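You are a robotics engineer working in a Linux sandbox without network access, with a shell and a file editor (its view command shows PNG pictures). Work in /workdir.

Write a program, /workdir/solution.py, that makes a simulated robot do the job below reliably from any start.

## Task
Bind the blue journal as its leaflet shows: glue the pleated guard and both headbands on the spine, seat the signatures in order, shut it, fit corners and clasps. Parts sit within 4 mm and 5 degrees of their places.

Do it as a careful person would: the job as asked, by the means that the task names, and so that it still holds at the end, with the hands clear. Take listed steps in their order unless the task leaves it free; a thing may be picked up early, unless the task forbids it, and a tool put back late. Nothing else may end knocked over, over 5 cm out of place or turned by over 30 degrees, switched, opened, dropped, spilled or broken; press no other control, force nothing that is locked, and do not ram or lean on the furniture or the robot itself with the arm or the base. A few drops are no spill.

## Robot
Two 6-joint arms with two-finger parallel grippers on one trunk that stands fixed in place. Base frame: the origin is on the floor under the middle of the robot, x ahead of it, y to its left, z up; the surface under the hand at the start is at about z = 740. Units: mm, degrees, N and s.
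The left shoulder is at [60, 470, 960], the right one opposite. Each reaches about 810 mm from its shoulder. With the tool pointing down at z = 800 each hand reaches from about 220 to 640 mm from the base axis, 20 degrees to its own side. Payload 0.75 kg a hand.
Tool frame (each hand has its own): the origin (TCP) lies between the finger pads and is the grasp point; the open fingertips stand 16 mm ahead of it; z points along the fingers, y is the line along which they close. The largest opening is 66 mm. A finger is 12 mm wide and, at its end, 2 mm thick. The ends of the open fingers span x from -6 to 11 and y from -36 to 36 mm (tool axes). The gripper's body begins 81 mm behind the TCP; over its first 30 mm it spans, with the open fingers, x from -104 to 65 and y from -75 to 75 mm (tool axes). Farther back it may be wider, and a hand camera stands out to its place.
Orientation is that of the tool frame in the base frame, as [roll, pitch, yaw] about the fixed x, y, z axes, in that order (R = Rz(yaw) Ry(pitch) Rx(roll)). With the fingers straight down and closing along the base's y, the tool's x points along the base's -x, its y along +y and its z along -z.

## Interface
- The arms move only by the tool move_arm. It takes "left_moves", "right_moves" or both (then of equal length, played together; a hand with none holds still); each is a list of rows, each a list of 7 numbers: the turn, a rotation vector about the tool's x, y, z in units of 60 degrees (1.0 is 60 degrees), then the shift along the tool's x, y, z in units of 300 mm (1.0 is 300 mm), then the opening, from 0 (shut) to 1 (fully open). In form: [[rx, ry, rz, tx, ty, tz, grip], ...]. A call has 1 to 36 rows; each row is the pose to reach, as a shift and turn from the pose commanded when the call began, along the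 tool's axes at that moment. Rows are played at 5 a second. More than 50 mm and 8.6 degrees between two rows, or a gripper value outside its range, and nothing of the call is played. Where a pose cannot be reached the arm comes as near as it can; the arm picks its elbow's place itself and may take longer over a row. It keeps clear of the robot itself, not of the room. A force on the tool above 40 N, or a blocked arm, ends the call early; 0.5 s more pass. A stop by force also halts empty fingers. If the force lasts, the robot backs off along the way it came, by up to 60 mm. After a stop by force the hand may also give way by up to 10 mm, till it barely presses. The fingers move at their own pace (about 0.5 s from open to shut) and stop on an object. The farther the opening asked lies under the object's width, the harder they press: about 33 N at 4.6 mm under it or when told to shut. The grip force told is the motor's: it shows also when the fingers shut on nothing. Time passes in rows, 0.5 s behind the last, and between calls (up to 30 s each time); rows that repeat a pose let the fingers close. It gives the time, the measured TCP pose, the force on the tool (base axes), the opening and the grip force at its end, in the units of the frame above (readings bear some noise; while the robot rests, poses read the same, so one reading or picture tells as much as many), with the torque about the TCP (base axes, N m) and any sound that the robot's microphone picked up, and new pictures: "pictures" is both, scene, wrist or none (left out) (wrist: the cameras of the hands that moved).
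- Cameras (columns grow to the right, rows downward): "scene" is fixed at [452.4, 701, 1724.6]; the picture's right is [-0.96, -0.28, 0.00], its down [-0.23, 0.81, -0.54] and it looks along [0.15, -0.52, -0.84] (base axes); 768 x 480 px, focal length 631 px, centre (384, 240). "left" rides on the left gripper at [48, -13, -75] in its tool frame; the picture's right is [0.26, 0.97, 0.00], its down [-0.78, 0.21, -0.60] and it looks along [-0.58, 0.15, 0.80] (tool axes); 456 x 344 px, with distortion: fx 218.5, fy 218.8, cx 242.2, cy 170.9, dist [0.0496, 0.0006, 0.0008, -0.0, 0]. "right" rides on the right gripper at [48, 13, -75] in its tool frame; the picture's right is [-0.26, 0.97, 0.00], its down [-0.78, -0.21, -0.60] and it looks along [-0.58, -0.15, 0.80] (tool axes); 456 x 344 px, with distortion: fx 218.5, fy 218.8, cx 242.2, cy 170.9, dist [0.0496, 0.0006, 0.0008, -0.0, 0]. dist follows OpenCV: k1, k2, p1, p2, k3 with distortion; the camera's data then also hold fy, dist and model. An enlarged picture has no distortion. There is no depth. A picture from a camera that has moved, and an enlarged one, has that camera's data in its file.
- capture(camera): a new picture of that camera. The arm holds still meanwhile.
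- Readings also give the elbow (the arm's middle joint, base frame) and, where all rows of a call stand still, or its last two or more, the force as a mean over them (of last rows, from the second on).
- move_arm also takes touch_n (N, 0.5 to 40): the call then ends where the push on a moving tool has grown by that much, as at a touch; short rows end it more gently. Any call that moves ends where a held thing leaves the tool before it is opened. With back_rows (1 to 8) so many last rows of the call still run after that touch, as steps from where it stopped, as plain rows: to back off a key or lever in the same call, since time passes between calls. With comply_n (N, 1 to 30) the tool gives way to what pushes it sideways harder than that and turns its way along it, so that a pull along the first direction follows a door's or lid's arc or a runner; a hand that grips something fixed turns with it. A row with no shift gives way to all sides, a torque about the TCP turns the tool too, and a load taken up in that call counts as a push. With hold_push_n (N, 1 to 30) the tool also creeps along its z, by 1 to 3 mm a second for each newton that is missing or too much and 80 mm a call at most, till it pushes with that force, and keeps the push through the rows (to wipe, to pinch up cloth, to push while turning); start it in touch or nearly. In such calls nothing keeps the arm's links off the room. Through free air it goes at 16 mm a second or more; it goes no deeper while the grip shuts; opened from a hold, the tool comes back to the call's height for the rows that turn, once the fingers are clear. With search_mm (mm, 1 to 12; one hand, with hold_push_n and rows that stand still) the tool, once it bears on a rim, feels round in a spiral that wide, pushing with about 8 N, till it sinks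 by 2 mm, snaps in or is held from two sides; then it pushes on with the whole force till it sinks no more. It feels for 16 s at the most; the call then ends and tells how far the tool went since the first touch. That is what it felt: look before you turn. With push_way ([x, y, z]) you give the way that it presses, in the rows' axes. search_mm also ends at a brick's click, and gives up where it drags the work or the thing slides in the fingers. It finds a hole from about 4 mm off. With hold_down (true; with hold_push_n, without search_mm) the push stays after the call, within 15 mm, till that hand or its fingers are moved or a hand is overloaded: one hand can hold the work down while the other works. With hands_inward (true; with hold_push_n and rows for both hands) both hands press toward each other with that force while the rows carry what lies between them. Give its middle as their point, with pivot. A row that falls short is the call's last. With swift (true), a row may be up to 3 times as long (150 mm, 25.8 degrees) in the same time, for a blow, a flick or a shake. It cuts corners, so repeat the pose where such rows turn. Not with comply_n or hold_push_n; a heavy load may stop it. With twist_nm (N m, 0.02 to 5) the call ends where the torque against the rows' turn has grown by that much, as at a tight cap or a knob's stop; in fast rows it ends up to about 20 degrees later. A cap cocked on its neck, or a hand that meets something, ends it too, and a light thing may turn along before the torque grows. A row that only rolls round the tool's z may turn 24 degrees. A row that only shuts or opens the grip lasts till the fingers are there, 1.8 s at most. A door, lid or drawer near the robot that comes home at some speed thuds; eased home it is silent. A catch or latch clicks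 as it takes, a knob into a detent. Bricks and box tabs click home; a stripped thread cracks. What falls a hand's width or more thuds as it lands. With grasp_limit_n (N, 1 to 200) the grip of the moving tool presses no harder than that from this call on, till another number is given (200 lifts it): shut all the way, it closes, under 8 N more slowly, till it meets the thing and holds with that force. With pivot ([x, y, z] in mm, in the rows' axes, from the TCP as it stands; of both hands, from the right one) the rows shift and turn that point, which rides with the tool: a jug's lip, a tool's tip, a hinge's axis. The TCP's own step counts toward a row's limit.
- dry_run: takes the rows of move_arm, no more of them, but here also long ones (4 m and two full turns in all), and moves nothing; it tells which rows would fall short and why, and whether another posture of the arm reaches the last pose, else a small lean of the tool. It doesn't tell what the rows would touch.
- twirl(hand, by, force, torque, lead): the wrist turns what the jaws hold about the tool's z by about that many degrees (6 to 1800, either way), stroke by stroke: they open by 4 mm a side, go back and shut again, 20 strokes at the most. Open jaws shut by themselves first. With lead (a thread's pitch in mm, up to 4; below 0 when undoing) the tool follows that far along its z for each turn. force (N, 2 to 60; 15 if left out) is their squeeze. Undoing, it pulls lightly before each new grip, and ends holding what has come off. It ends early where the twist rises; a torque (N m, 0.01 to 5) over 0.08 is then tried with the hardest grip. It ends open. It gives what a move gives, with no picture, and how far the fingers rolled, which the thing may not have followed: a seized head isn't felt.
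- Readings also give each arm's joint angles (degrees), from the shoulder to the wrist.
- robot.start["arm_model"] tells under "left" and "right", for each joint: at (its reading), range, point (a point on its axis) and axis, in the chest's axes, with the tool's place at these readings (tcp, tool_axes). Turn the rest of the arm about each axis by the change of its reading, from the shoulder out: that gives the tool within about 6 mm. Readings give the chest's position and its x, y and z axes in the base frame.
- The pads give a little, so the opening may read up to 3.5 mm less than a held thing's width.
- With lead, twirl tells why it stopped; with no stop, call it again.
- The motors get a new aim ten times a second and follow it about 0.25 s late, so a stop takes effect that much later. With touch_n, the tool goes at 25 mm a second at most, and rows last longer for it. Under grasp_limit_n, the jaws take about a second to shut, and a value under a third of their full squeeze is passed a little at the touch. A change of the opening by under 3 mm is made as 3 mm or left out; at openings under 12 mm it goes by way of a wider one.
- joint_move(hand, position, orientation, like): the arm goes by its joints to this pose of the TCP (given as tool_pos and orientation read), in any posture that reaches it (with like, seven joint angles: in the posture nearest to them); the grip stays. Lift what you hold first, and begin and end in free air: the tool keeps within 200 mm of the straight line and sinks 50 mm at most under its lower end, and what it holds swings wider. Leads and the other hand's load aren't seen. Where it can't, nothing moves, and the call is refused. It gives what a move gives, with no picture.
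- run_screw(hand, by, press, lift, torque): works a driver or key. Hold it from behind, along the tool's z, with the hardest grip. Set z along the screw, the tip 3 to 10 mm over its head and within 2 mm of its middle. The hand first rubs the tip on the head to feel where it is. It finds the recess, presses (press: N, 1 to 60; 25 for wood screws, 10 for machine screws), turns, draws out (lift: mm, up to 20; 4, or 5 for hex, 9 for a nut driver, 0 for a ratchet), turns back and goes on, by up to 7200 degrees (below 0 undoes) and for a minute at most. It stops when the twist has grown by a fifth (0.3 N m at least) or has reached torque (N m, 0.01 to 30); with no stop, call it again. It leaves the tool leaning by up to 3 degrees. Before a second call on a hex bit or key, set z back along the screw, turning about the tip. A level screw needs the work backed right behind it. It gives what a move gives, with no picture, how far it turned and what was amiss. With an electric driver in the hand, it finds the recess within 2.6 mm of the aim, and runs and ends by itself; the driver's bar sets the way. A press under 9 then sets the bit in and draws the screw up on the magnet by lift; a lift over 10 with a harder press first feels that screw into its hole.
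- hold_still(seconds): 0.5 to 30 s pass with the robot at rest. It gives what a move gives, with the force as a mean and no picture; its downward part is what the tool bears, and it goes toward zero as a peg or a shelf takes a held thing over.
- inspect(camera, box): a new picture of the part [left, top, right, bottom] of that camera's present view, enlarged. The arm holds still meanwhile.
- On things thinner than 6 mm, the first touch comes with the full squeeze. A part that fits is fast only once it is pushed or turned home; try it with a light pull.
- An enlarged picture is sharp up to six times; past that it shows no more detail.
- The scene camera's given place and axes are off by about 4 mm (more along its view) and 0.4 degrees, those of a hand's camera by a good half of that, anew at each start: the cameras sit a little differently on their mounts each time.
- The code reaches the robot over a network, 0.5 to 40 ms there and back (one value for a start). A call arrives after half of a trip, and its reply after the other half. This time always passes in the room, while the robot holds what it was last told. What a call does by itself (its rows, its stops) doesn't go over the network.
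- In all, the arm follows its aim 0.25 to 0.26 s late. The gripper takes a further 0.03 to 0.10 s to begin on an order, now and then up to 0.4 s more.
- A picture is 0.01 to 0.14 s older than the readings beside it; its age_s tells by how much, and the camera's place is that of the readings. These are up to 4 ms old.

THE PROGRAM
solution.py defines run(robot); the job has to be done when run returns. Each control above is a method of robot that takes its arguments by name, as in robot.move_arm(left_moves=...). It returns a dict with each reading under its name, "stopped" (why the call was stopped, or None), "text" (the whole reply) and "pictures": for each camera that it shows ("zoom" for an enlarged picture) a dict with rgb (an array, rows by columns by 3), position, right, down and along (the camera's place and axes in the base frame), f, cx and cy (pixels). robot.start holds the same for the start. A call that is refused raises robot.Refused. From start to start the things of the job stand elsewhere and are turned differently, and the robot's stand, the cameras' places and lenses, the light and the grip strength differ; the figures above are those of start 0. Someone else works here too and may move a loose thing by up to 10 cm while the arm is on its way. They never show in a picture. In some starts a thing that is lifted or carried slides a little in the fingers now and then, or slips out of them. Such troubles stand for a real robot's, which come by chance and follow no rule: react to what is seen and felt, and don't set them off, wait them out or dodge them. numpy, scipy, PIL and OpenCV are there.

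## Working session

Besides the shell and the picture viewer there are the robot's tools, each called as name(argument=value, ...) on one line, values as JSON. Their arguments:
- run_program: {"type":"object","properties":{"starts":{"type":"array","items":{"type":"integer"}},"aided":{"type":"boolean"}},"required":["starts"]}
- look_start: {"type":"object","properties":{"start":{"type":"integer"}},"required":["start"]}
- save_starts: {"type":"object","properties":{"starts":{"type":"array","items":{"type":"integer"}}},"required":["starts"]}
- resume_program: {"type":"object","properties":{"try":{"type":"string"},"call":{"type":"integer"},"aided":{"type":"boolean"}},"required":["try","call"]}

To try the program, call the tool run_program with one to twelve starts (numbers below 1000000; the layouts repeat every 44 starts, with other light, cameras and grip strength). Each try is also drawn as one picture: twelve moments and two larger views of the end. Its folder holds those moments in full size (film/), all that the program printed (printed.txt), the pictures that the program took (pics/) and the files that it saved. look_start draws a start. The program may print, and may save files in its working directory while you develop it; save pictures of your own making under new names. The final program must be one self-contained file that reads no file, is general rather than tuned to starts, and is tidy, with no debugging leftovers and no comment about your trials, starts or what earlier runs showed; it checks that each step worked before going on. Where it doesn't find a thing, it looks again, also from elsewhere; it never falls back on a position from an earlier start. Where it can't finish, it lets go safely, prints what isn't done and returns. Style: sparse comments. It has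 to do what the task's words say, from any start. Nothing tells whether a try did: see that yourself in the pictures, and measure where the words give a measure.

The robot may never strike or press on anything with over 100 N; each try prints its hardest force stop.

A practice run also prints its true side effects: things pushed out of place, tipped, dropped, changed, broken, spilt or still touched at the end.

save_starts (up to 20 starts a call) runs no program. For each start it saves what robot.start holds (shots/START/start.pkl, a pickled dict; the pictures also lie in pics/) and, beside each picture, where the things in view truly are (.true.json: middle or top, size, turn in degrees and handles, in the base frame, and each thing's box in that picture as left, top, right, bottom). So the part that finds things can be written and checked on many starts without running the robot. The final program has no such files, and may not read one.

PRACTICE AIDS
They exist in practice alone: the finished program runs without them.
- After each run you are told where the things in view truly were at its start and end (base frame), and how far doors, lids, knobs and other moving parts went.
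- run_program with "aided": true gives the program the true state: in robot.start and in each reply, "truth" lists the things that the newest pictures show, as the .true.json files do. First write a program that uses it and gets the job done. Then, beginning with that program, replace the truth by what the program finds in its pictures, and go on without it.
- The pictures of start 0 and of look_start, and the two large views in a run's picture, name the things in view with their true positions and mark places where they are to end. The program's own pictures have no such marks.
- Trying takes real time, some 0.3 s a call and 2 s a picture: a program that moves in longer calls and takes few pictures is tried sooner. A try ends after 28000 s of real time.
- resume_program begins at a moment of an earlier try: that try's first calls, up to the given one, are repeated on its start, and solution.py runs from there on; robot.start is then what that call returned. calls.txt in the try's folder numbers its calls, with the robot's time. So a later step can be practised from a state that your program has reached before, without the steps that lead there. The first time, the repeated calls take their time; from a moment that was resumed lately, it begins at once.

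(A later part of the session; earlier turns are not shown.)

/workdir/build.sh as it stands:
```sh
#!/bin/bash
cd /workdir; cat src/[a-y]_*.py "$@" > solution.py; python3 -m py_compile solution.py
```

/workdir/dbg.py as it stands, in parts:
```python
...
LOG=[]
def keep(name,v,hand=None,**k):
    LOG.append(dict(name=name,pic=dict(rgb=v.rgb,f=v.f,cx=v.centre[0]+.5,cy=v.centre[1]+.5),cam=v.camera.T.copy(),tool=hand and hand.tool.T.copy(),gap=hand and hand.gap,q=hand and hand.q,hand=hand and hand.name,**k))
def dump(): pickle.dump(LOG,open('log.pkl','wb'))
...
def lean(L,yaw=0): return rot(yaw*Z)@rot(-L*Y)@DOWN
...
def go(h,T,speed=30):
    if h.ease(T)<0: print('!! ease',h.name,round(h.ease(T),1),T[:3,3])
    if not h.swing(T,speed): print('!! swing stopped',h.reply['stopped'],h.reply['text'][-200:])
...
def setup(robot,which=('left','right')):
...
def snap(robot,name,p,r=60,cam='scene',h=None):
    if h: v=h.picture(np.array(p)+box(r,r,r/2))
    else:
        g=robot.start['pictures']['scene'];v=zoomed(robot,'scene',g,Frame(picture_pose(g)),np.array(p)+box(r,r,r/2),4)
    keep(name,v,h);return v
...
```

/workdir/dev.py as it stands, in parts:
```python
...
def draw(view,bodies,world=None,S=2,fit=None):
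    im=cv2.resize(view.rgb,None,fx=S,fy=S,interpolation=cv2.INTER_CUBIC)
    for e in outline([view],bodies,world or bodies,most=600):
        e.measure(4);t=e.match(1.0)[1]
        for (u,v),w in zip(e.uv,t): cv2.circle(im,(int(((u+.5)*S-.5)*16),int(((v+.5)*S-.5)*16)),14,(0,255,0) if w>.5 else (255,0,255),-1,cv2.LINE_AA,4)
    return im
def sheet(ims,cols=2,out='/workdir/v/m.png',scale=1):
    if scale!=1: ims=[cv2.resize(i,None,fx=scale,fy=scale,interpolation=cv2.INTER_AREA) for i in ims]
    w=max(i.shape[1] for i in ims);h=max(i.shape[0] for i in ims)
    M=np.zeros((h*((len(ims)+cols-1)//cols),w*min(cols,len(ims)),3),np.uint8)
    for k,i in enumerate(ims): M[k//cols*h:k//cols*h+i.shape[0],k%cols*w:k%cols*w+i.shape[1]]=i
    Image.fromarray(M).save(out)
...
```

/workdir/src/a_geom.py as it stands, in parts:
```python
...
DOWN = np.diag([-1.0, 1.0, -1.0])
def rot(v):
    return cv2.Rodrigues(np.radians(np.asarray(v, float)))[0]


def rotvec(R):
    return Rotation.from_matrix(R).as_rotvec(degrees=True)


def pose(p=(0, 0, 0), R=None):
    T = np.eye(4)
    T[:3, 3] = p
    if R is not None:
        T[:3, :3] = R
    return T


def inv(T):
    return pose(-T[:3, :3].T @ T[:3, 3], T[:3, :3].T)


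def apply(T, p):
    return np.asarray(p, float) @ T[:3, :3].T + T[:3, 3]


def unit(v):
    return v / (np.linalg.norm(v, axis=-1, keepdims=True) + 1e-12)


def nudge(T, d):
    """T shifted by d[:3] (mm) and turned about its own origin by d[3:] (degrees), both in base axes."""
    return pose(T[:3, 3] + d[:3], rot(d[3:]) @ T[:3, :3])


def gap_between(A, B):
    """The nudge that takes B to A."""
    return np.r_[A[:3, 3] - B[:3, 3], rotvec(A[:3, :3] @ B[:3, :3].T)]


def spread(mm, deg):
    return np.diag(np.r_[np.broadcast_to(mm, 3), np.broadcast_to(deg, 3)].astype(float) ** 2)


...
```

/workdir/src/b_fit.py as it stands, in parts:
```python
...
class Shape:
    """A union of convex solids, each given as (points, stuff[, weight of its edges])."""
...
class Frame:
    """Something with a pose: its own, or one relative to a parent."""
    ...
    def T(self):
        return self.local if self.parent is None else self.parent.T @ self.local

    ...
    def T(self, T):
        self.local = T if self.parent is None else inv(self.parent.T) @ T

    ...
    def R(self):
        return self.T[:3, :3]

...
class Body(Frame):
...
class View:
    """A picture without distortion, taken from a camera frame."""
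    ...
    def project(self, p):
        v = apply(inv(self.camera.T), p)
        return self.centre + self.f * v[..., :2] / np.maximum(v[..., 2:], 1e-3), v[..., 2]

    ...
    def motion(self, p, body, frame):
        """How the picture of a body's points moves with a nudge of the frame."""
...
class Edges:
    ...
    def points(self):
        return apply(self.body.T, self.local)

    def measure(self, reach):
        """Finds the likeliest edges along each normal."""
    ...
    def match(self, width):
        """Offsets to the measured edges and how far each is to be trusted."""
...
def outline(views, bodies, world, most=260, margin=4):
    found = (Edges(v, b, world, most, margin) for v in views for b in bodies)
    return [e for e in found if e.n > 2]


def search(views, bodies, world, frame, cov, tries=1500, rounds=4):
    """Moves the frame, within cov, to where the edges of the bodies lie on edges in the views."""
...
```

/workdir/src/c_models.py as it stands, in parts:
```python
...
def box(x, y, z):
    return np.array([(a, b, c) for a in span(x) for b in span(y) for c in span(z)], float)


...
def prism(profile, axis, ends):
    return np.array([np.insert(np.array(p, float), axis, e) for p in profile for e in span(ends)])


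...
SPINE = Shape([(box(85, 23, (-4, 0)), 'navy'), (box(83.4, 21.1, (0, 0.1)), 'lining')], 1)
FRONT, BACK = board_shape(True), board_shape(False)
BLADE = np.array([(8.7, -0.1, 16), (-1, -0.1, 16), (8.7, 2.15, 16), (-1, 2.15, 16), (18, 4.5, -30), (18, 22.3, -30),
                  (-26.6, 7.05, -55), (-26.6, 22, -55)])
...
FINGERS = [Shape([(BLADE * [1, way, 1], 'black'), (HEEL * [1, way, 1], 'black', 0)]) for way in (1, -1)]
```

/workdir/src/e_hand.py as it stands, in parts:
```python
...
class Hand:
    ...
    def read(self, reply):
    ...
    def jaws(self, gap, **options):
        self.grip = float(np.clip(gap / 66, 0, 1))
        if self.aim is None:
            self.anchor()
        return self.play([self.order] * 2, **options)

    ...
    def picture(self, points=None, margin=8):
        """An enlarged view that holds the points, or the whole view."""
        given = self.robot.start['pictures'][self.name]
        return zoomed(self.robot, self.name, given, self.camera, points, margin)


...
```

View /workdir/v/m.png

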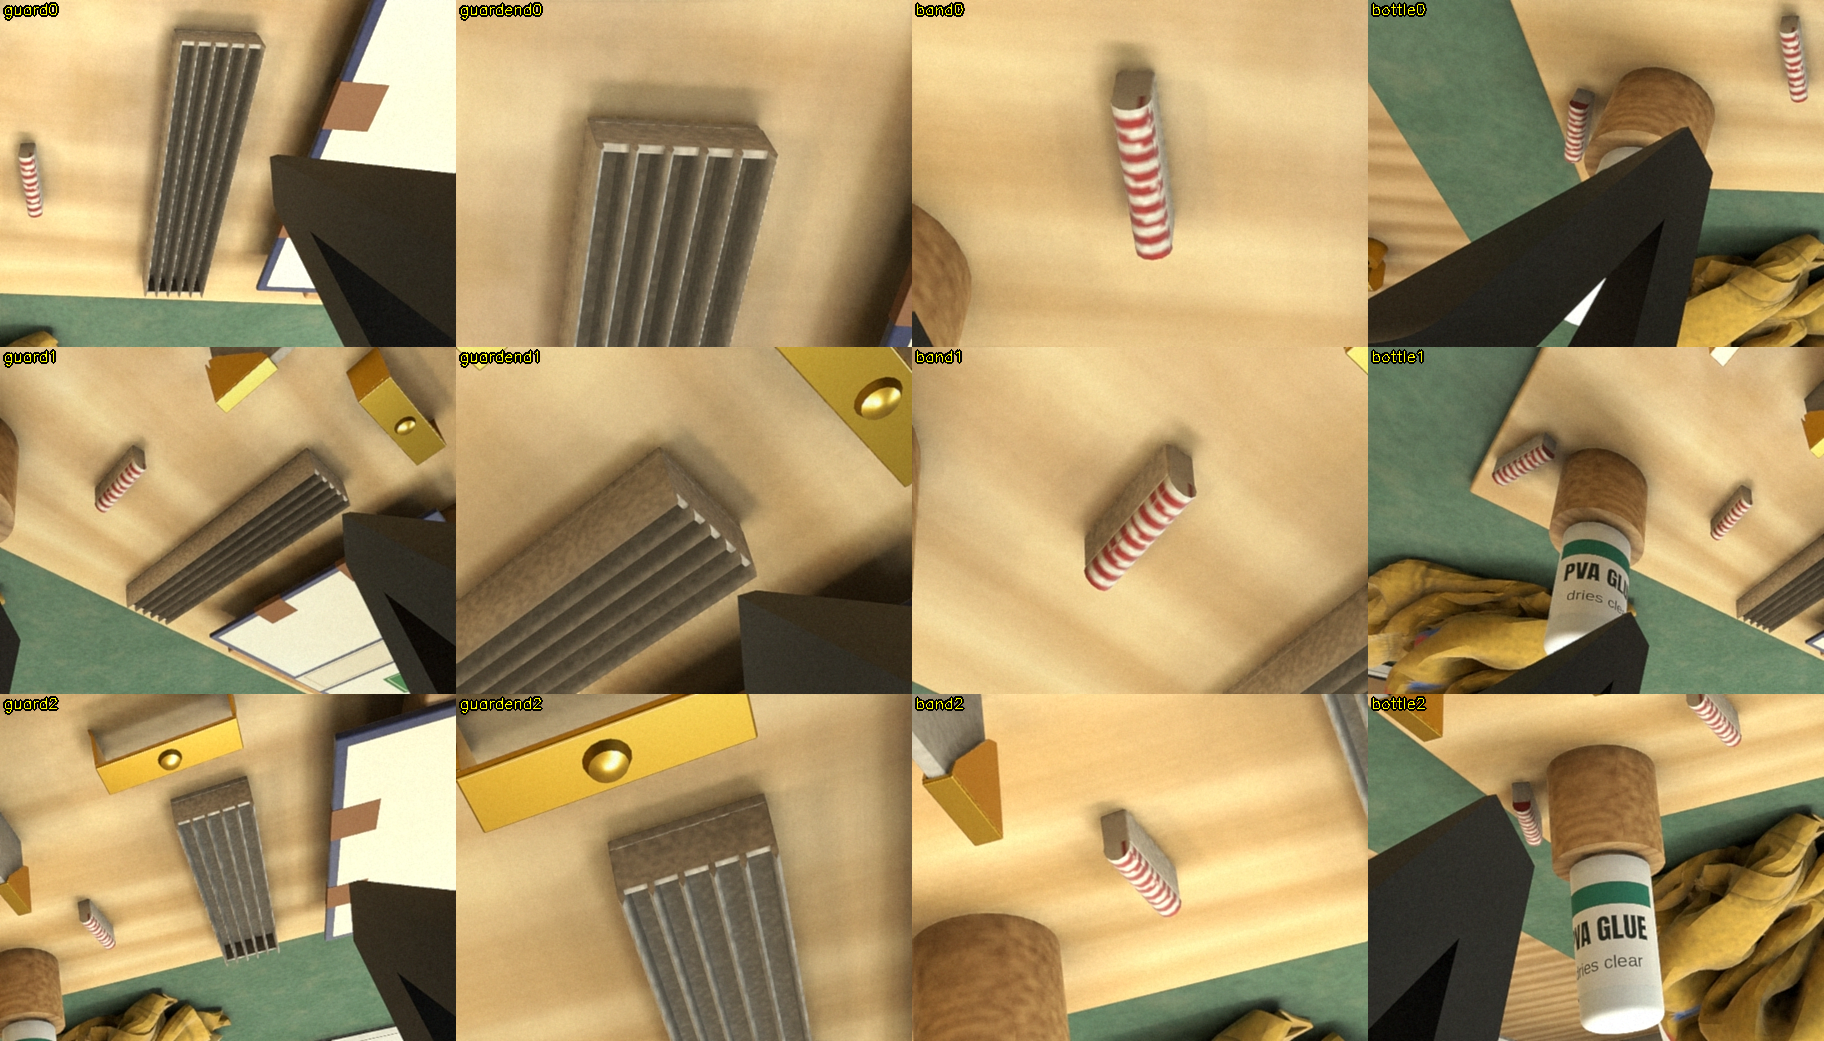

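```bash
cd /workdir && cat > fitp.py <<'E'
exec(open('/workdir/dev.py').read())
def views_of(path,rx):
    import re
    out=[];fr={}
    for l in pickle.load(open(path,'rb')):
        if re.search(rx,l['name']):
            k=l['cam'].round(3).tobytes()
            if k not in fr: fr[k]=Frame(l['tool'] if l['tool'] is not None else l['cam'])
            v=View(l['pic'],Frame(l['cam'],fr[k]));v.name=l['name'];v.tool=fr[k]
            v.fingers=[Body('finger',s,fr[k].T@pose(w*l['gap']/2*Y),fr[k]) for s,w in zip(FINGERS,(1,-1))] if l['tool'] is not None else []
            out.append(v)
    return out
def fitp(builders,P,sig,bodies,views,priors,world=(),widths=(5,3,2,1.5,1.2,1.0),step=.5):
    """builders: {kind:fn(P)->solids}; bodies: list of (Body,kind); priors {frame:cov}"""
    names=list(sig);P0=dict(P);frames=list(priors);T0=[f.local.copy() for f in frames];n=len(names)
    for width in widths:
        sh={k:Shape(b(P),step) for k,b in builders.items()};dP={}
        for k,b in builders.items():
            c=sh[k].corners;dP[k]=np.stack([(np.vstack([s[0] for s in b({**P,m:P[m]+.01})])-c)/.01 for m in names],-1)
        for b,k in bodies: b.shape=sh[k]
        kind={id(b):k for b,k in bodies};B=[b for b,k in bodies]
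        H=np.zeros((n+6*len(frames),)*2);g=np.zeros(len(H))
        for i,m in enumerate(names): H[i,i]=sig[m]**-2;g[i]=H[i,i]*(P0[m]-P[m])
        for i,f in enumerate(frames):
            s=slice(n+6*i,n+6*i+6);H[s,s]=np.linalg.inv(priors[f]+1e-8*np.eye(6));g[s]=H[s,s]@gap_between(T0[i] if f.parent is None else f.parent.T@T0[i],f.T)
        got=tot=0
        for v in views:
            wd=width*max(1,v.f/500)
            for e in outline([v],B+list(world),B+list(world)+v.fingers):
                e.measure(int(2.5*wd+3));off,tr=e.match(wd);p=e.points();Jp=np.zeros((e.n,n))
                if id(e.body) in kind:
                    k=kind[id(e.body)];S=sh[k];idx=np.argmin(((S.pts[None]-e.local[:,None])**2).sum(-1),1);d=unit(S.dirs[idx])
                    rel=S.corners[None]-e.local[:,None];t=np.einsum('ijk,ik->ij',rel,d);on=np.linalg.norm(rel-t[...,None]*d[:,None],axis=-1)<1e-3
                    a=np.where(on&(t>0),t,1e9).argmin(1);b=np.where(on&(t<0),-t,1e9).argmin(1);i=np.arange(e.n);w=(-t[i,b]/(t[i,a]-t[i,b]))[:,None,None]
                    D=e.body.R@(w*dP[k][a]+(1-w)*dP[k][b]);Jp=np.einsum('ij,ijk,ikl->il',e.normal,v.motion(p,e.body,e.body)[:,:,:3],D)
                J=np.hstack([Jp]+[np.einsum('ij,ijk->ik',e.normal,v.motion(p,e.body,f)) for f in frames])
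                w=tr*e.weight*min(e.spacing/25,1)/max(.7,wd/2)**2;H+=J.T@(J*w[:,None]);g+=J.T@(w*off);got+=(tr*e.weight).sum();tot+=e.weight.sum()
        d=np.linalg.solve(H,g)
        for i,m in enumerate(names): P[m]+=d[i]
        for i,f in enumerate(frames): f.T=nudge(f.T,d[n+6*i:n+6*i+6])
    C=np.sqrt(np.diag(np.linalg.inv(H)));print('share',round(got/tot,2),' '.join(f'{m}={P[m]:.2f}({C[i]:.2f})' for i,m in enumerate(names)))
    for b,k in bodies: b.shape=Shape(builders[k](P),step)
def ring(r,zs,n=16,c=(0,0)): return np.array([(c[0]+a*np.cos(t),c[1]+a*np.sin(t),z) for a,z in zip(np.broadcast_to(r,len(zs)),zs) for t in np.arange(n)*2*np.pi/n])
def caseW(c):
    sp=Body('spine',SPINE,pose(c));return [sp,Body('f',FRONT,sp.T@pose([0,23,0]),sp),Body('b',BACK,sp.T@pose([0,-23,0],rot(180*Z)),sp)]
E
cat > t18.py <<'E'
exec(open('fitp.py').read())
c=np.array([502,65,774.]);V=views_of('runs/011_start7/log.pkl','^(parts|corner|clasp|guard|band|bottle)')
def corner(P):
    g=P.get;s=[(box((-g('cl'),g('cw')),g('cy'),(0,g('ct'))),'brass'),(box((0,g('cw')),g('cy'),(-g('ch'),0)),'brass')]
    for w in(1,-1):
        s.append((np.array([(x,w*(y+t),z) for x,y,z in((0,g('cy'),0),(-g('cl'),g('cy'),0),(-g('cx1'),g('cy')+g('cf')*.2,-g('cz1')),(-g('cx2'),g('cy')+g('cf'),-g('ch')),(-.5,g('cy')+g('cf'),-g('ch'))) for t in(0,-1)]),'brass'))
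    return s
def clasp(P):
    g=P.get;s=[(box(g('kx'),g('ky'),(0,g('kt'))),'brass'),(ring([g('kr'),g('kr'),g('kr')*.6],[g('kt'),g('kt')+1,g('kt')+3],12),'brass',0)]
    for w in(1,-1):
        s.append((box(g('kx'),(w*g('ky'),w*(g('ky')-g('kt'))),(-g('kz'),0)),'brass'))
        s.append((prism([(w*g('ky'),-g('kz')),(w*(g('ky')-g('kt')),-g('kz')),(w*g('kf'),-g('kh')),(w*(g('kf')-.8),-g('kh'))],0,g('kx')),'brass'))
    return s
def guard(P):
    g=P.get;s=[(box(g('gx'),g('gy'),(0,2)),'cloth')]+[(box((w*g('gx'),w*(g('gx')-g('gw'))),g('gy'),(0,g('gh'))),'cloth') for w in(1,-1)]
    for k in range(6):
        y=(k-2.5)*g('gp');t=g('gy')-2.5*g('gp');s.append((prism([(y-t,0),(y+t,0),(y+t,g('gs')),(y,g('gt')),(y-t,g('gs'))],0,g('gx')),'cloth'))
    return s
def band(P):
    g=P.get;a=np.radians(np.arange(-0,181,30))
    return [(box(g('hx'),g('hy'),(0,g('hz'))),'cloth'),(prism(np.c_[g('hr')*np.cos(a),g('hz')+g('hr')*np.sin(a)],1,g('hy')),'stripe')]
def fix(P):
    g=P.get
    return [(box((g('x0'),g('x1')),(g('y0'),405),(-34,-26)),'wood'),(box(g('bx'),g('by'),(-26,-4)),'block'),(ring(g('or'),[-26,g('oz')],24,(g('ox'),g('oy'))),'cork')]+[(box((g('s0'),g('s1')),(y-g('sy'),y+g('sy')),(-26,g('sz'))),'steel') for y in(g('ya'),g('yb'))]
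P=dict(cl=25,cw=1.2,cy=3.7,ct=1.2,ch=24,cx1=23,cz1=5,cx2=5,cf=.8,kx=8,ky=29,kt=1.5,kr=4.5,kz=14,kf=30,kh=19,gx=75.5,gy=19,gw=1.5,gh=16,gp=7.2,gs=16,gt=19,hx=4,hy=18,hz=11.5,hr=4,x0=-162,x1=123,y0=-405,bx=95,by=100,oz=20,ox=65,oy=-335,s0=-140,s1=-50,sy=2,sz=14,ya=-285,yb=-345);P['or']=22
sig={k:1. for k in P};sig.update({k:3 for k in 'x0 x1 y0 s0 s1 oz or cx1 cz1 cx2 kz'.split()})
F=Body('fix',None,pose(c));B=[(F,'fix')];pri={v.tool:spread(.7,.15) for v in V}
for y in(-285,-345):
    for x,a in((-140,180),(-50,0)):
        b=Body('corner',None,pose(c+[x,y,14],rot(a*Z)));B.append((b,'corner'));pri[b]=spread([1,.4,1],1.5)
for x,a in((-95,4),(-145,-5)): b=Body('clasp',None,pose(c+[x,-200,-7],rot(a*Z)));B.append((b,'clasp'));pri[b]=spread([.4,.4,1],[.1,.1,.5])
b=Body('guard',None,pose(c+[25,-185,-26],rot(2*Z)));B.append((b,'guard'));pri[b]=spread([.4,.4,.1],[.1,.1,.5])
for x,y,a in((73,-376,70),(28,-270,96)): b=Body('band',None,pose(c+[x,y,-26],rot(a*Z)));B.append((b,'band'));pri[b]=spread([.4,.4,.1],[.1,.1,.5])
fitp(dict(fix=fix,corner=corner,clasp=clasp,guard=guard,band=band),P,sig,B,V,pri,caseW(c),widths=(6,4,3,2,1.5,1.2,1,1))
for b,k in B: print(k,b.p-c,rotvec(b.R))
bs=[b for b,k in B];pick='parts0 corner0 corner2 corner3 cornerfar3 corner4 clasp2 clasp4 guard1 guardend0 guardend2 band1'.split()
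sheet([draw(v,bs,bs+v.fingers,S=1) for v in V if v.name in pick],4)
E
time python3 t18.py
```

```text
share 0.78 cl=24.60(0.07) cw=1.16(0.05) cy=3.42(0.01) ct=-0.01(0.03) ch=25.26(0.13) cx1=22.39(0.18) cz1=5.02(0.22) cx2=2.49(0.17) cf=1.11(0.05) kx=7.85(0.02) ky=28.90(0.03) kt=1.36(0.04) kr=4.50(1.00) kz=14.88(0.23) kf=29.89(0.05) kh=19.34(0.09) gx=75.52(0.12) gy=18.72(0.03) gw=1.78(0.11) gh=15.00(0.09) gp=7.21(0.01) gs=15.24(0.12) gt=19.22(0.06) hx=3.96(0.04) hy=17.16(0.08) hz=12.42(0.10) hr=3.92(0.04) x0=-162.07(0.09) x1=121.51(0.17) y0=-396.49(0.19) bx=95.57(0.15) by=102.91(0.21) oz=20.09(0.15) ox=64.95(0.16) oy=-335.62(0.12) s0=-140.36(0.11) s1=-50.66(0.14) sy=1.96(0.02) sz=13.90(0.05) ya=-285.39(0.08) yb=-345.48(0.12) or=23.97(0.06)
fix [0. 0. 0.] [0. 0. 0.]
corner [-141.   -285.33   15.23] [  1.76   0.09 179.95]
corner [ -49.99 -285.43   15.22] [ 0.02 -0.93 -0.28]
corner [-141.06 -345.48   15.17] [  -1.04   -0.62 -179.42]
corner [ -49.95 -345.55   15.22] [ 0.49 -0.7  -0.38]
clasp [ -95.37 -200.3    -6.66] [-0.07 -0.    3.93]
clasp [-145.37 -200.2    -6.76] [-0.04  0.02 -5.03]
guard [  24.71 -185.47  -26.15] [-0.11 -0.01  1.96]
band [  73.   -376.78  -26.02] [ 0.02  0.   70.06]
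band [  28.05 -270.51  -26.27] [ 0.09  0.1  96.12]
real	0m57.513s
user	1m35.495s
sys	0m5.059s
```

View /workdir/v/m.png

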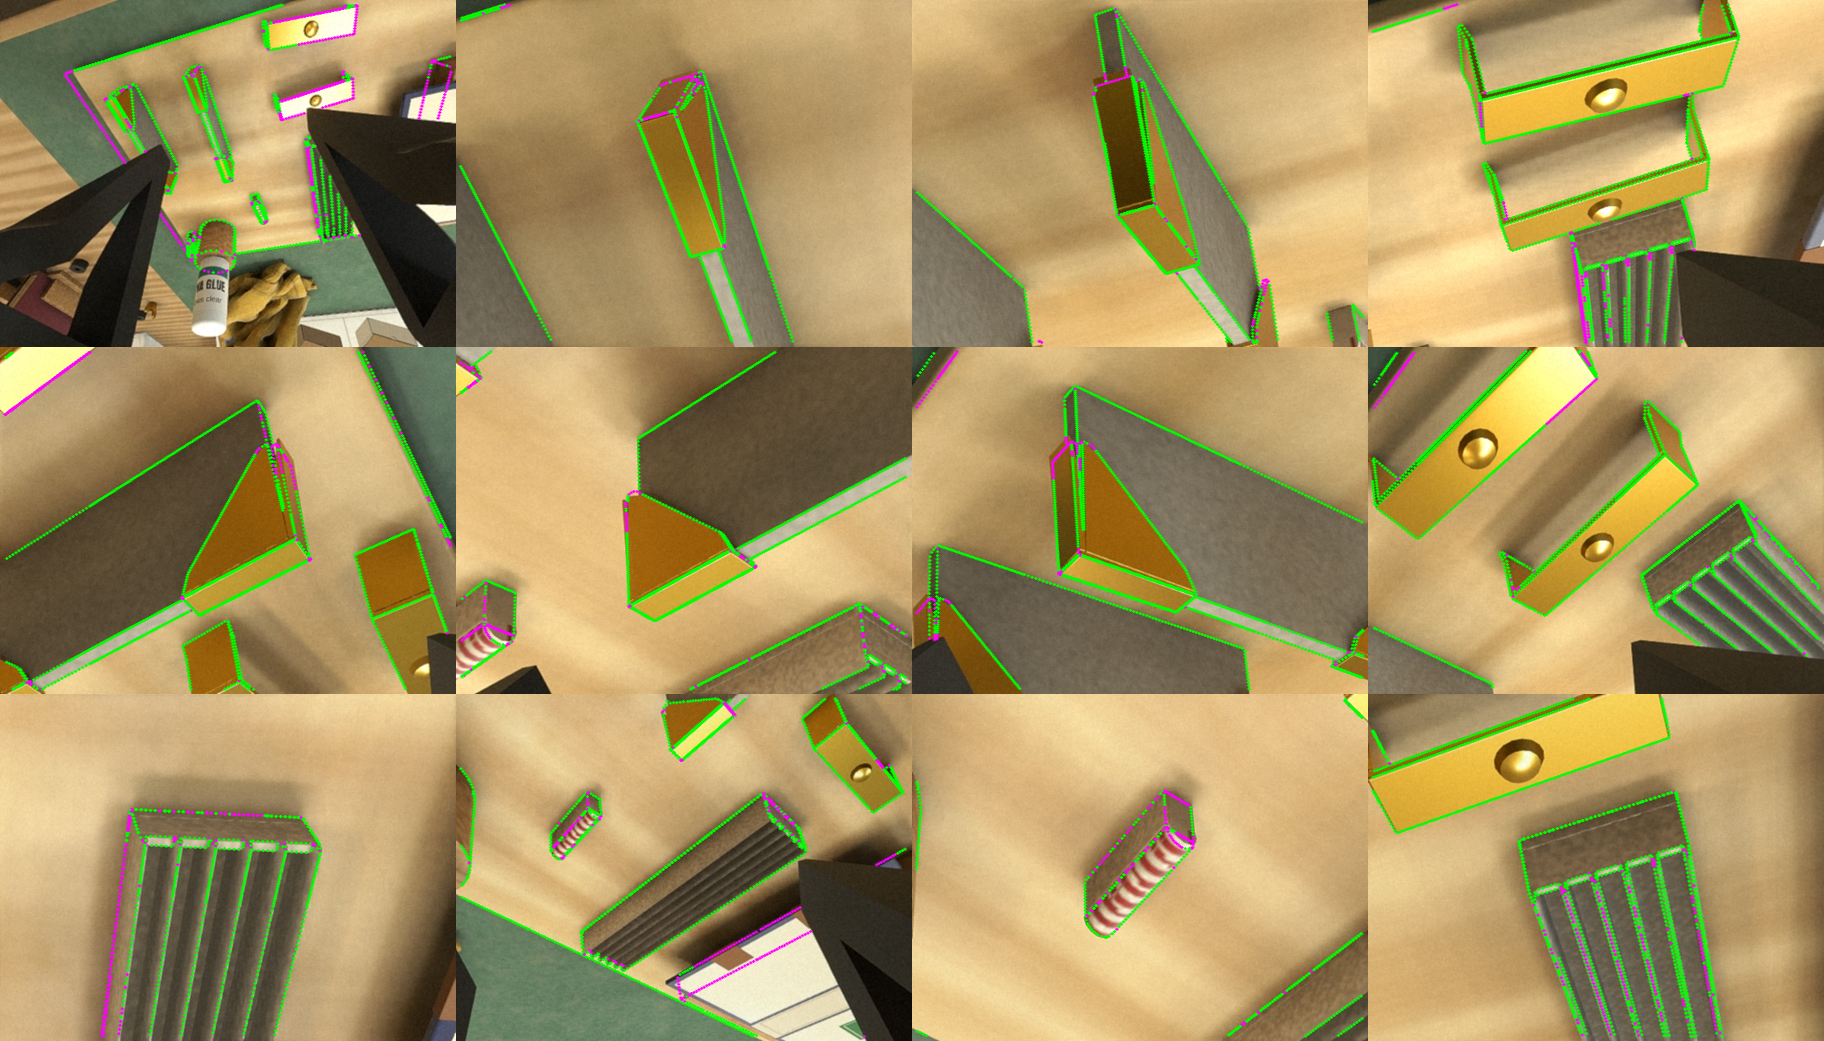

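```bash
cd /workdir && cat > t19.py <<'E'
exec(open('fitp.py').read())
c=np.array([502,65,774.])+[-.35,-.4,0];V=views_of('runs/011_start7/log.pkl','^(rack[013]|rackend[013]|rackside|parts[024]|bottle[12]|loc)')
YS=(198,236,274,312,350)
def fix(P):
    g=P.get
    return [(box((g('x0'),g('x1')),(g('y0'),g('y1')),(g('z0'),-26)),'wood'),(box(g('bx'),g('by'),(-26,-4)),'block'),(ring(24,[-26,20],24,(65,-335)),'cork')]+[(box((g('r0'),g('r1')),(y+w*g('ri'),y+w*g('ro')),(-26,g('rz'))),'cork') for y in YS for w in(1,-1)]
def sig_(name,k):
    def f(P):
        g=P.get;t=(k-2)*g('tp')
        return [(prism([(-g('sb'),0),(g('sb'),0),(g('sy'),g('sc')),(g('sy'),g('sz')),(-g('sy'),g('sz')),(-g('sy'),g('sc'))],0,g('sx')),'paper'),(box((t-g('tw'),t+g('tw')),g('ty'),(g('t0'),g('t1'))),name)]
    return f
def bot(P):
    g=P.get;return [(ring(g('br'),[g('b0'),g('b1')],24),'white')]
P=dict(x0=-162,x1=122,y0=-402,y1=402,z0=-34,bx=95,by=100,r0=-60,r1=40,ri=3.5,ro=9.5,rz=-6,tp=27.5,sb=1,sy=2.5,sc=3,sz=92,sx=73,tw=11,ty=2.6,t0=88,t1=105,br=17,b0=48,b1=117)
sig={k:3. for k in P};sig.update(sb=.5,sc=1,sy=.4,ty=.4,z0=1,ri=1,ro=1)
F=Body('fix',None,pose(c));B=[(F,'fix'),(Body('bot',None,pose(c+[65,-335,-26])),'bot')];pri={v.tool:spread(.7,.15) for v in V};bl=dict(fix=fix,bot=bot)
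for k,(n,y) in enumerate(zip(('red','yellow','green','blue','purple'),(274,198,350,236,312))):
    bl[n]=sig_(n,k);b=Body(n,None,pose(c+[-10,y,-26]));B.append((b,n));pri[b]=spread([.3,.3,.1],[.7,.05,.2])
pri[B[1][0]]=spread([.5,.5,.01],1)
W=caseW(c)
fitp(bl,P,sig,B,V,pri,W,widths=(8,6,4,3,2,1.5,1.2,1),step=1)
for b,k in B: print(k,b.p-c,rotvec(b.R))
bs=[b for b,k in B]+W;pick='rack0 rack1 rack3 rackend0 rackend1 rackend3 rackside0 rackside1 parts0 parts2 bottle1 bottle2'.split()
sheet([draw(v,bs,bs+v.fingers,S=1) for v in V if v.name in pick],4)
E
time python3 t19.py
```

```text
share 0.82 x0=-161.90(0.12) x1=121.17(0.19) y0=-390.07(0.15) y1=389.64(0.06) z0=-31.82(0.15) bx=94.87(0.08) by=99.37(0.27) r0=-59.80(0.14) r1=39.63(0.50) ri=3.19(0.04) ro=8.90(0.03) rz=-4.71(0.10) tp=23.96(0.11) sb=1.61(0.06) sy=1.83(0.02) sc=3.27(0.45) sz=89.67(0.11) sx=73.18(0.11) tw=10.04(0.13) ty=2.39(0.08) t0=81.37(0.22) t1=104.56(0.15) br=17.35(0.08) b0=49.40(0.25) b1=117.31(0.22)
fix [0. 0. 0.] [0. 0. 0.]
bot [  65.38 -335.32  -26.  ] [-0.42 -0.69  0.04]
red [ -9.93 274.26 -25.98] [ 0.21 -0.02 -0.01]
yellow [-10.08 198.02 -26.  ] [-0.02 -0.01 -0.01]
green [ -9.89 350.48 -25.98] [ 0.55 -0.    0.13]
blue [-10.   236.11 -26.01] [ 0.04 -0.01  0.1 ]
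purple [ -9.81 312.27 -26.03] [ 0.26 -0.01  0.1 ]
real	0m23.974s
user	0m40.123s
sys	0m1.922s
```

View /workdir/v/m.png

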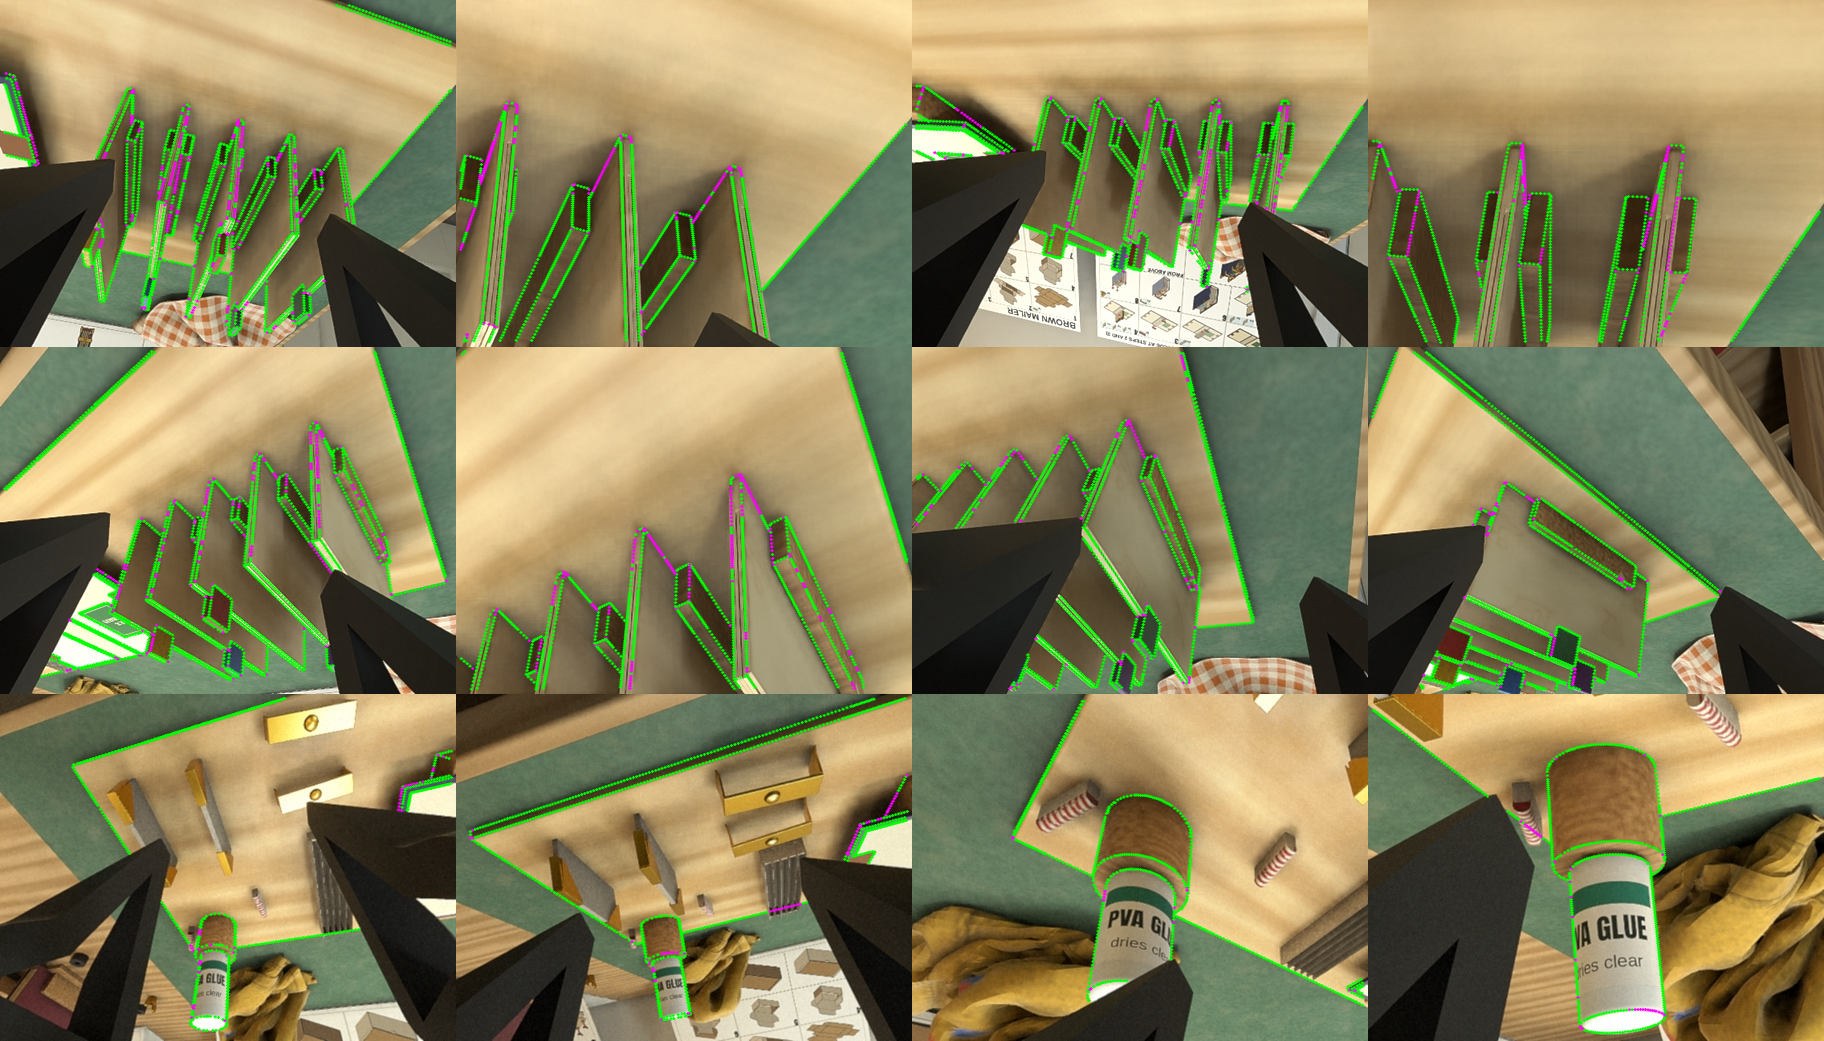

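```bash
cd /workdir
cat > e.py <<'E'
def run(robot):
  try:
    c,W,h,r=setup(robot)
    P=np.array([400,-60,960.])
    T=pose([330,170,990],rot(-90*Z)@rot(-55*Y)@DOWN);go(h,T)
    for k,(L,yaw,gap) in enumerate(((10,0,66),(10,45,66),(10,90,66),(10,90,0),(10,135,0),(60,90,66))):
        r.jaws(gap);go(r,pose([370,-120,900],lean(L,yaw)))
        v=h.picture(apply(r.tool.T,box(70,70,(-190,20))));keep(f'side{k}',v,h,other=r.tool.T.copy(),ogap=r.gap,oq=r.q)
        v=snap(robot,f'scene{k}',r.tool.p+[0,0,90],120);LOG[-1].update(other=r.tool.T.copy(),ogap=r.gap)
    print(robot.start['arm_model']['right'])
  finally: dump()
E
./build.sh dbg.py e.py
```

```text
(no output)
```

run_program(starts=[7], aided=true)

```text
start 7: the program ran to its end; ended at 56 s after 49 calls; force stops 0; side effects: none; picture: runs/012_start7/film.png
truly, at the start (base frame, mm): pleated guard middle [527.0, -120.0, 757.0], turned -88.0 degrees; striped headband middle [575.0, -311.0, 756.0], turned 160.0 degrees; striped headband middle [530.0, -205.0, 756.0], turned -174.0 degrees; red tabbed signature middle [492.0, 339.0, 800.0], turned -90.0 degrees; yellow tabbed signature middle [492.0, 263.0, 800.0], turned -90.0 degrees; green tabbed signature middle [492.0, 415.0, 800.0], turned -90.0 degrees; blue tabbed signature middle [492.0, 301.0, 800.0], turned -90.0 degrees; purple tabbed signature middle [492.0, 377.0, 800.0], turned -90.0 degrees; brass corner middle [442.0, -220.0, 776.0], turned -90.0 degrees; brass corner middle [373.0, -220.0, 776.0], turned 90.0 degrees; brass corner middle [442.0, -280.0, 776.0], turned -90.0 degrees; brass corner middle [373.0, -280.0, 776.0], turned 90.0 degrees; brass clasp middle [407.0, -135.0, 760.0], turned -86.0 degrees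; brass clasp middle [357.0, -135.0, 760.0], turned -95.0 degrees; case front board middle [502.0, 144.0, 772.0], turned to -0.0 degrees (shut 90.0, open 0.0); blue journal case middle [502.0, 65.0, 772.0], turned -90.0 degrees
truly, at the end (base frame, mm): pleated guard middle [527.0, -120.0, 757.0], turned -88.0 degrees; striped headband middle [575.0, -311.0, 756.0], turned 160.0 degrees; striped headband middle [530.0, -205.0, 756.0], turned -174.0 degrees; red tabbed signature middle [492.0, 339.0, 800.0], turned -90.0 degrees; yellow tabbed signature middle [492.0, 263.0, 800.0], turned -90.0 degrees; green tabbed signature middle [492.0, 415.0, 800.0], turned -90.0 degrees; blue tabbed signature middle [492.0, 301.0, 800.0], turned -90.0 degrees; purple tabbed signature middle [492.0, 377.0, 800.0], turned -90.0 degrees; brass corner middle [442.0, -220.0, 776.0], turned -90.0 degrees; brass corner middle [373.0, -220.0, 776.0], turned 90.0 degrees; brass corner middle [442.0, -280.0, 776.0], turned -90.0 degrees; brass corner middle [373.0, -280.0, 776.0], turned 90.0 degrees; brass clasp middle [407.0, -135.0, 760.0], turned -86.0 degrees; brass clasp middle [357.0, -135.0, 760.0], turned -95.0 degrees; case back board middle [502.0, -14.0, 772.0], turned to -0.0 degrees (shut 90.0, open 0.0); nozzle glue bottle middle [567.0, -270.0, 813.0], turned -90.0 degrees
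truly, parts that move: case front board turns from 90 (shut) to 0 (open) degrees: -0 at the start, -0 to -0 on the way, -0 at the end; case back board turns from 90 (shut) to 0 (open) degrees: -0 at the start, -0 to -0 on the way, -0 at the end
loc  left 0.9 [-1.2   0.94  0.77 -1.63  1.45 -1.38]
loc  left 0.91 [-0.25  0.41 -0.22 -0.03 -0.08  0.04]
loc  left 0.89 [ 0.17 -0.1   0.33  0.08  0.06  0.05]
loc  right 0.89 [ 4.58 -8.56 -1.34 -2.86  0.45 -0.16]
loc  right 0.9 [ 0.53  1.94  1.29  0.01 -0.04  0.05]
loc  right 0.87 [ 0.41  0.21 -0.34 -0.1   0.47  0.08]
{'at': [60.42, 14.09, 0.0, 69.25, 0.04, 97.35, 60.16], 'range': [[-175.0, 175.0], [-104.0, 70.0], [0.0, 0.0], [2.0, 178.0], [-175.0, 175.0], [-105.0, 126.0], [-175.0, 175.0]], 'point': [[60.0, -470.0, -48.1], [60.0, -470.0, 0.0], [60.0, -470.0, 0.0], [124.6, -356.2, 276.5], [222.6, -183.5, 299.6], [271.7, -97.1, 311.2], [271.0, -98.2, 206.5]], 'axis': [[0.0, 0.0, 1.0], [-0.8697, 0.4937, 0.0], [0.0, 0.0, 0.0], [-0.8697, 0.4937, 0.0], [0.4903, 0.8638, 0.1159], [-0.8697, 0.4936, 0.0007], [-0.0066, -0.0101, -0.9999]], 'slides': [False, False, False, False, False, False, False], 'tcp': [270.4, -99.1, 111.5], 'tool_axes': [[-1.0, -0.0038, 0.0058], [-0.0038, 0.9999, -0.0101], [-0.0058, -0.0101, -0.9999]]}
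```

```bash
cd /workdir && cat > t20.py <<'E'
exec(open('dev.py').read())
L=[l for l in pickle.load(open(sorted(glob.glob('runs/*_start7'))[-1]+'/log.pkl','rb')) if l['name'][:4]=='side']
BODY=[box((-26,24),75,(-112,-81)),box((-36,24),40,(-160,-100)),box((-104,-30),26,(-150,-81)),box((30,65),(-2,28),(-100,-72)),box(22,26,(-215,-150))]
ims=[]
for l in L:
    v=View(l['pic'],Frame(l['cam']));im=cv2.resize((255*(v.rgb/255.)**.55).astype(np.uint8),None,fx=1.33,fy=1.33)
    for B,col in zip(BODY+[BLADE*[1,s,1]+[0,s*l['ogap']/2,0] for s in(1,-1)],[(255,0,0),(0,255,0),(0,0,255),(255,0,255),(0,255,255),(255,255,0),(255,255,0)]):
        uv=v.project(apply(l['other'],B))[0]*1.33;cv2.polylines(im,[cv2.convexHull(uv.astype(np.int32))],True,col,1,cv2.LINE_AA)
    ims.append(im)
sheet(ims,3)
E
python3 t20.py
```

```text
(no output)
```

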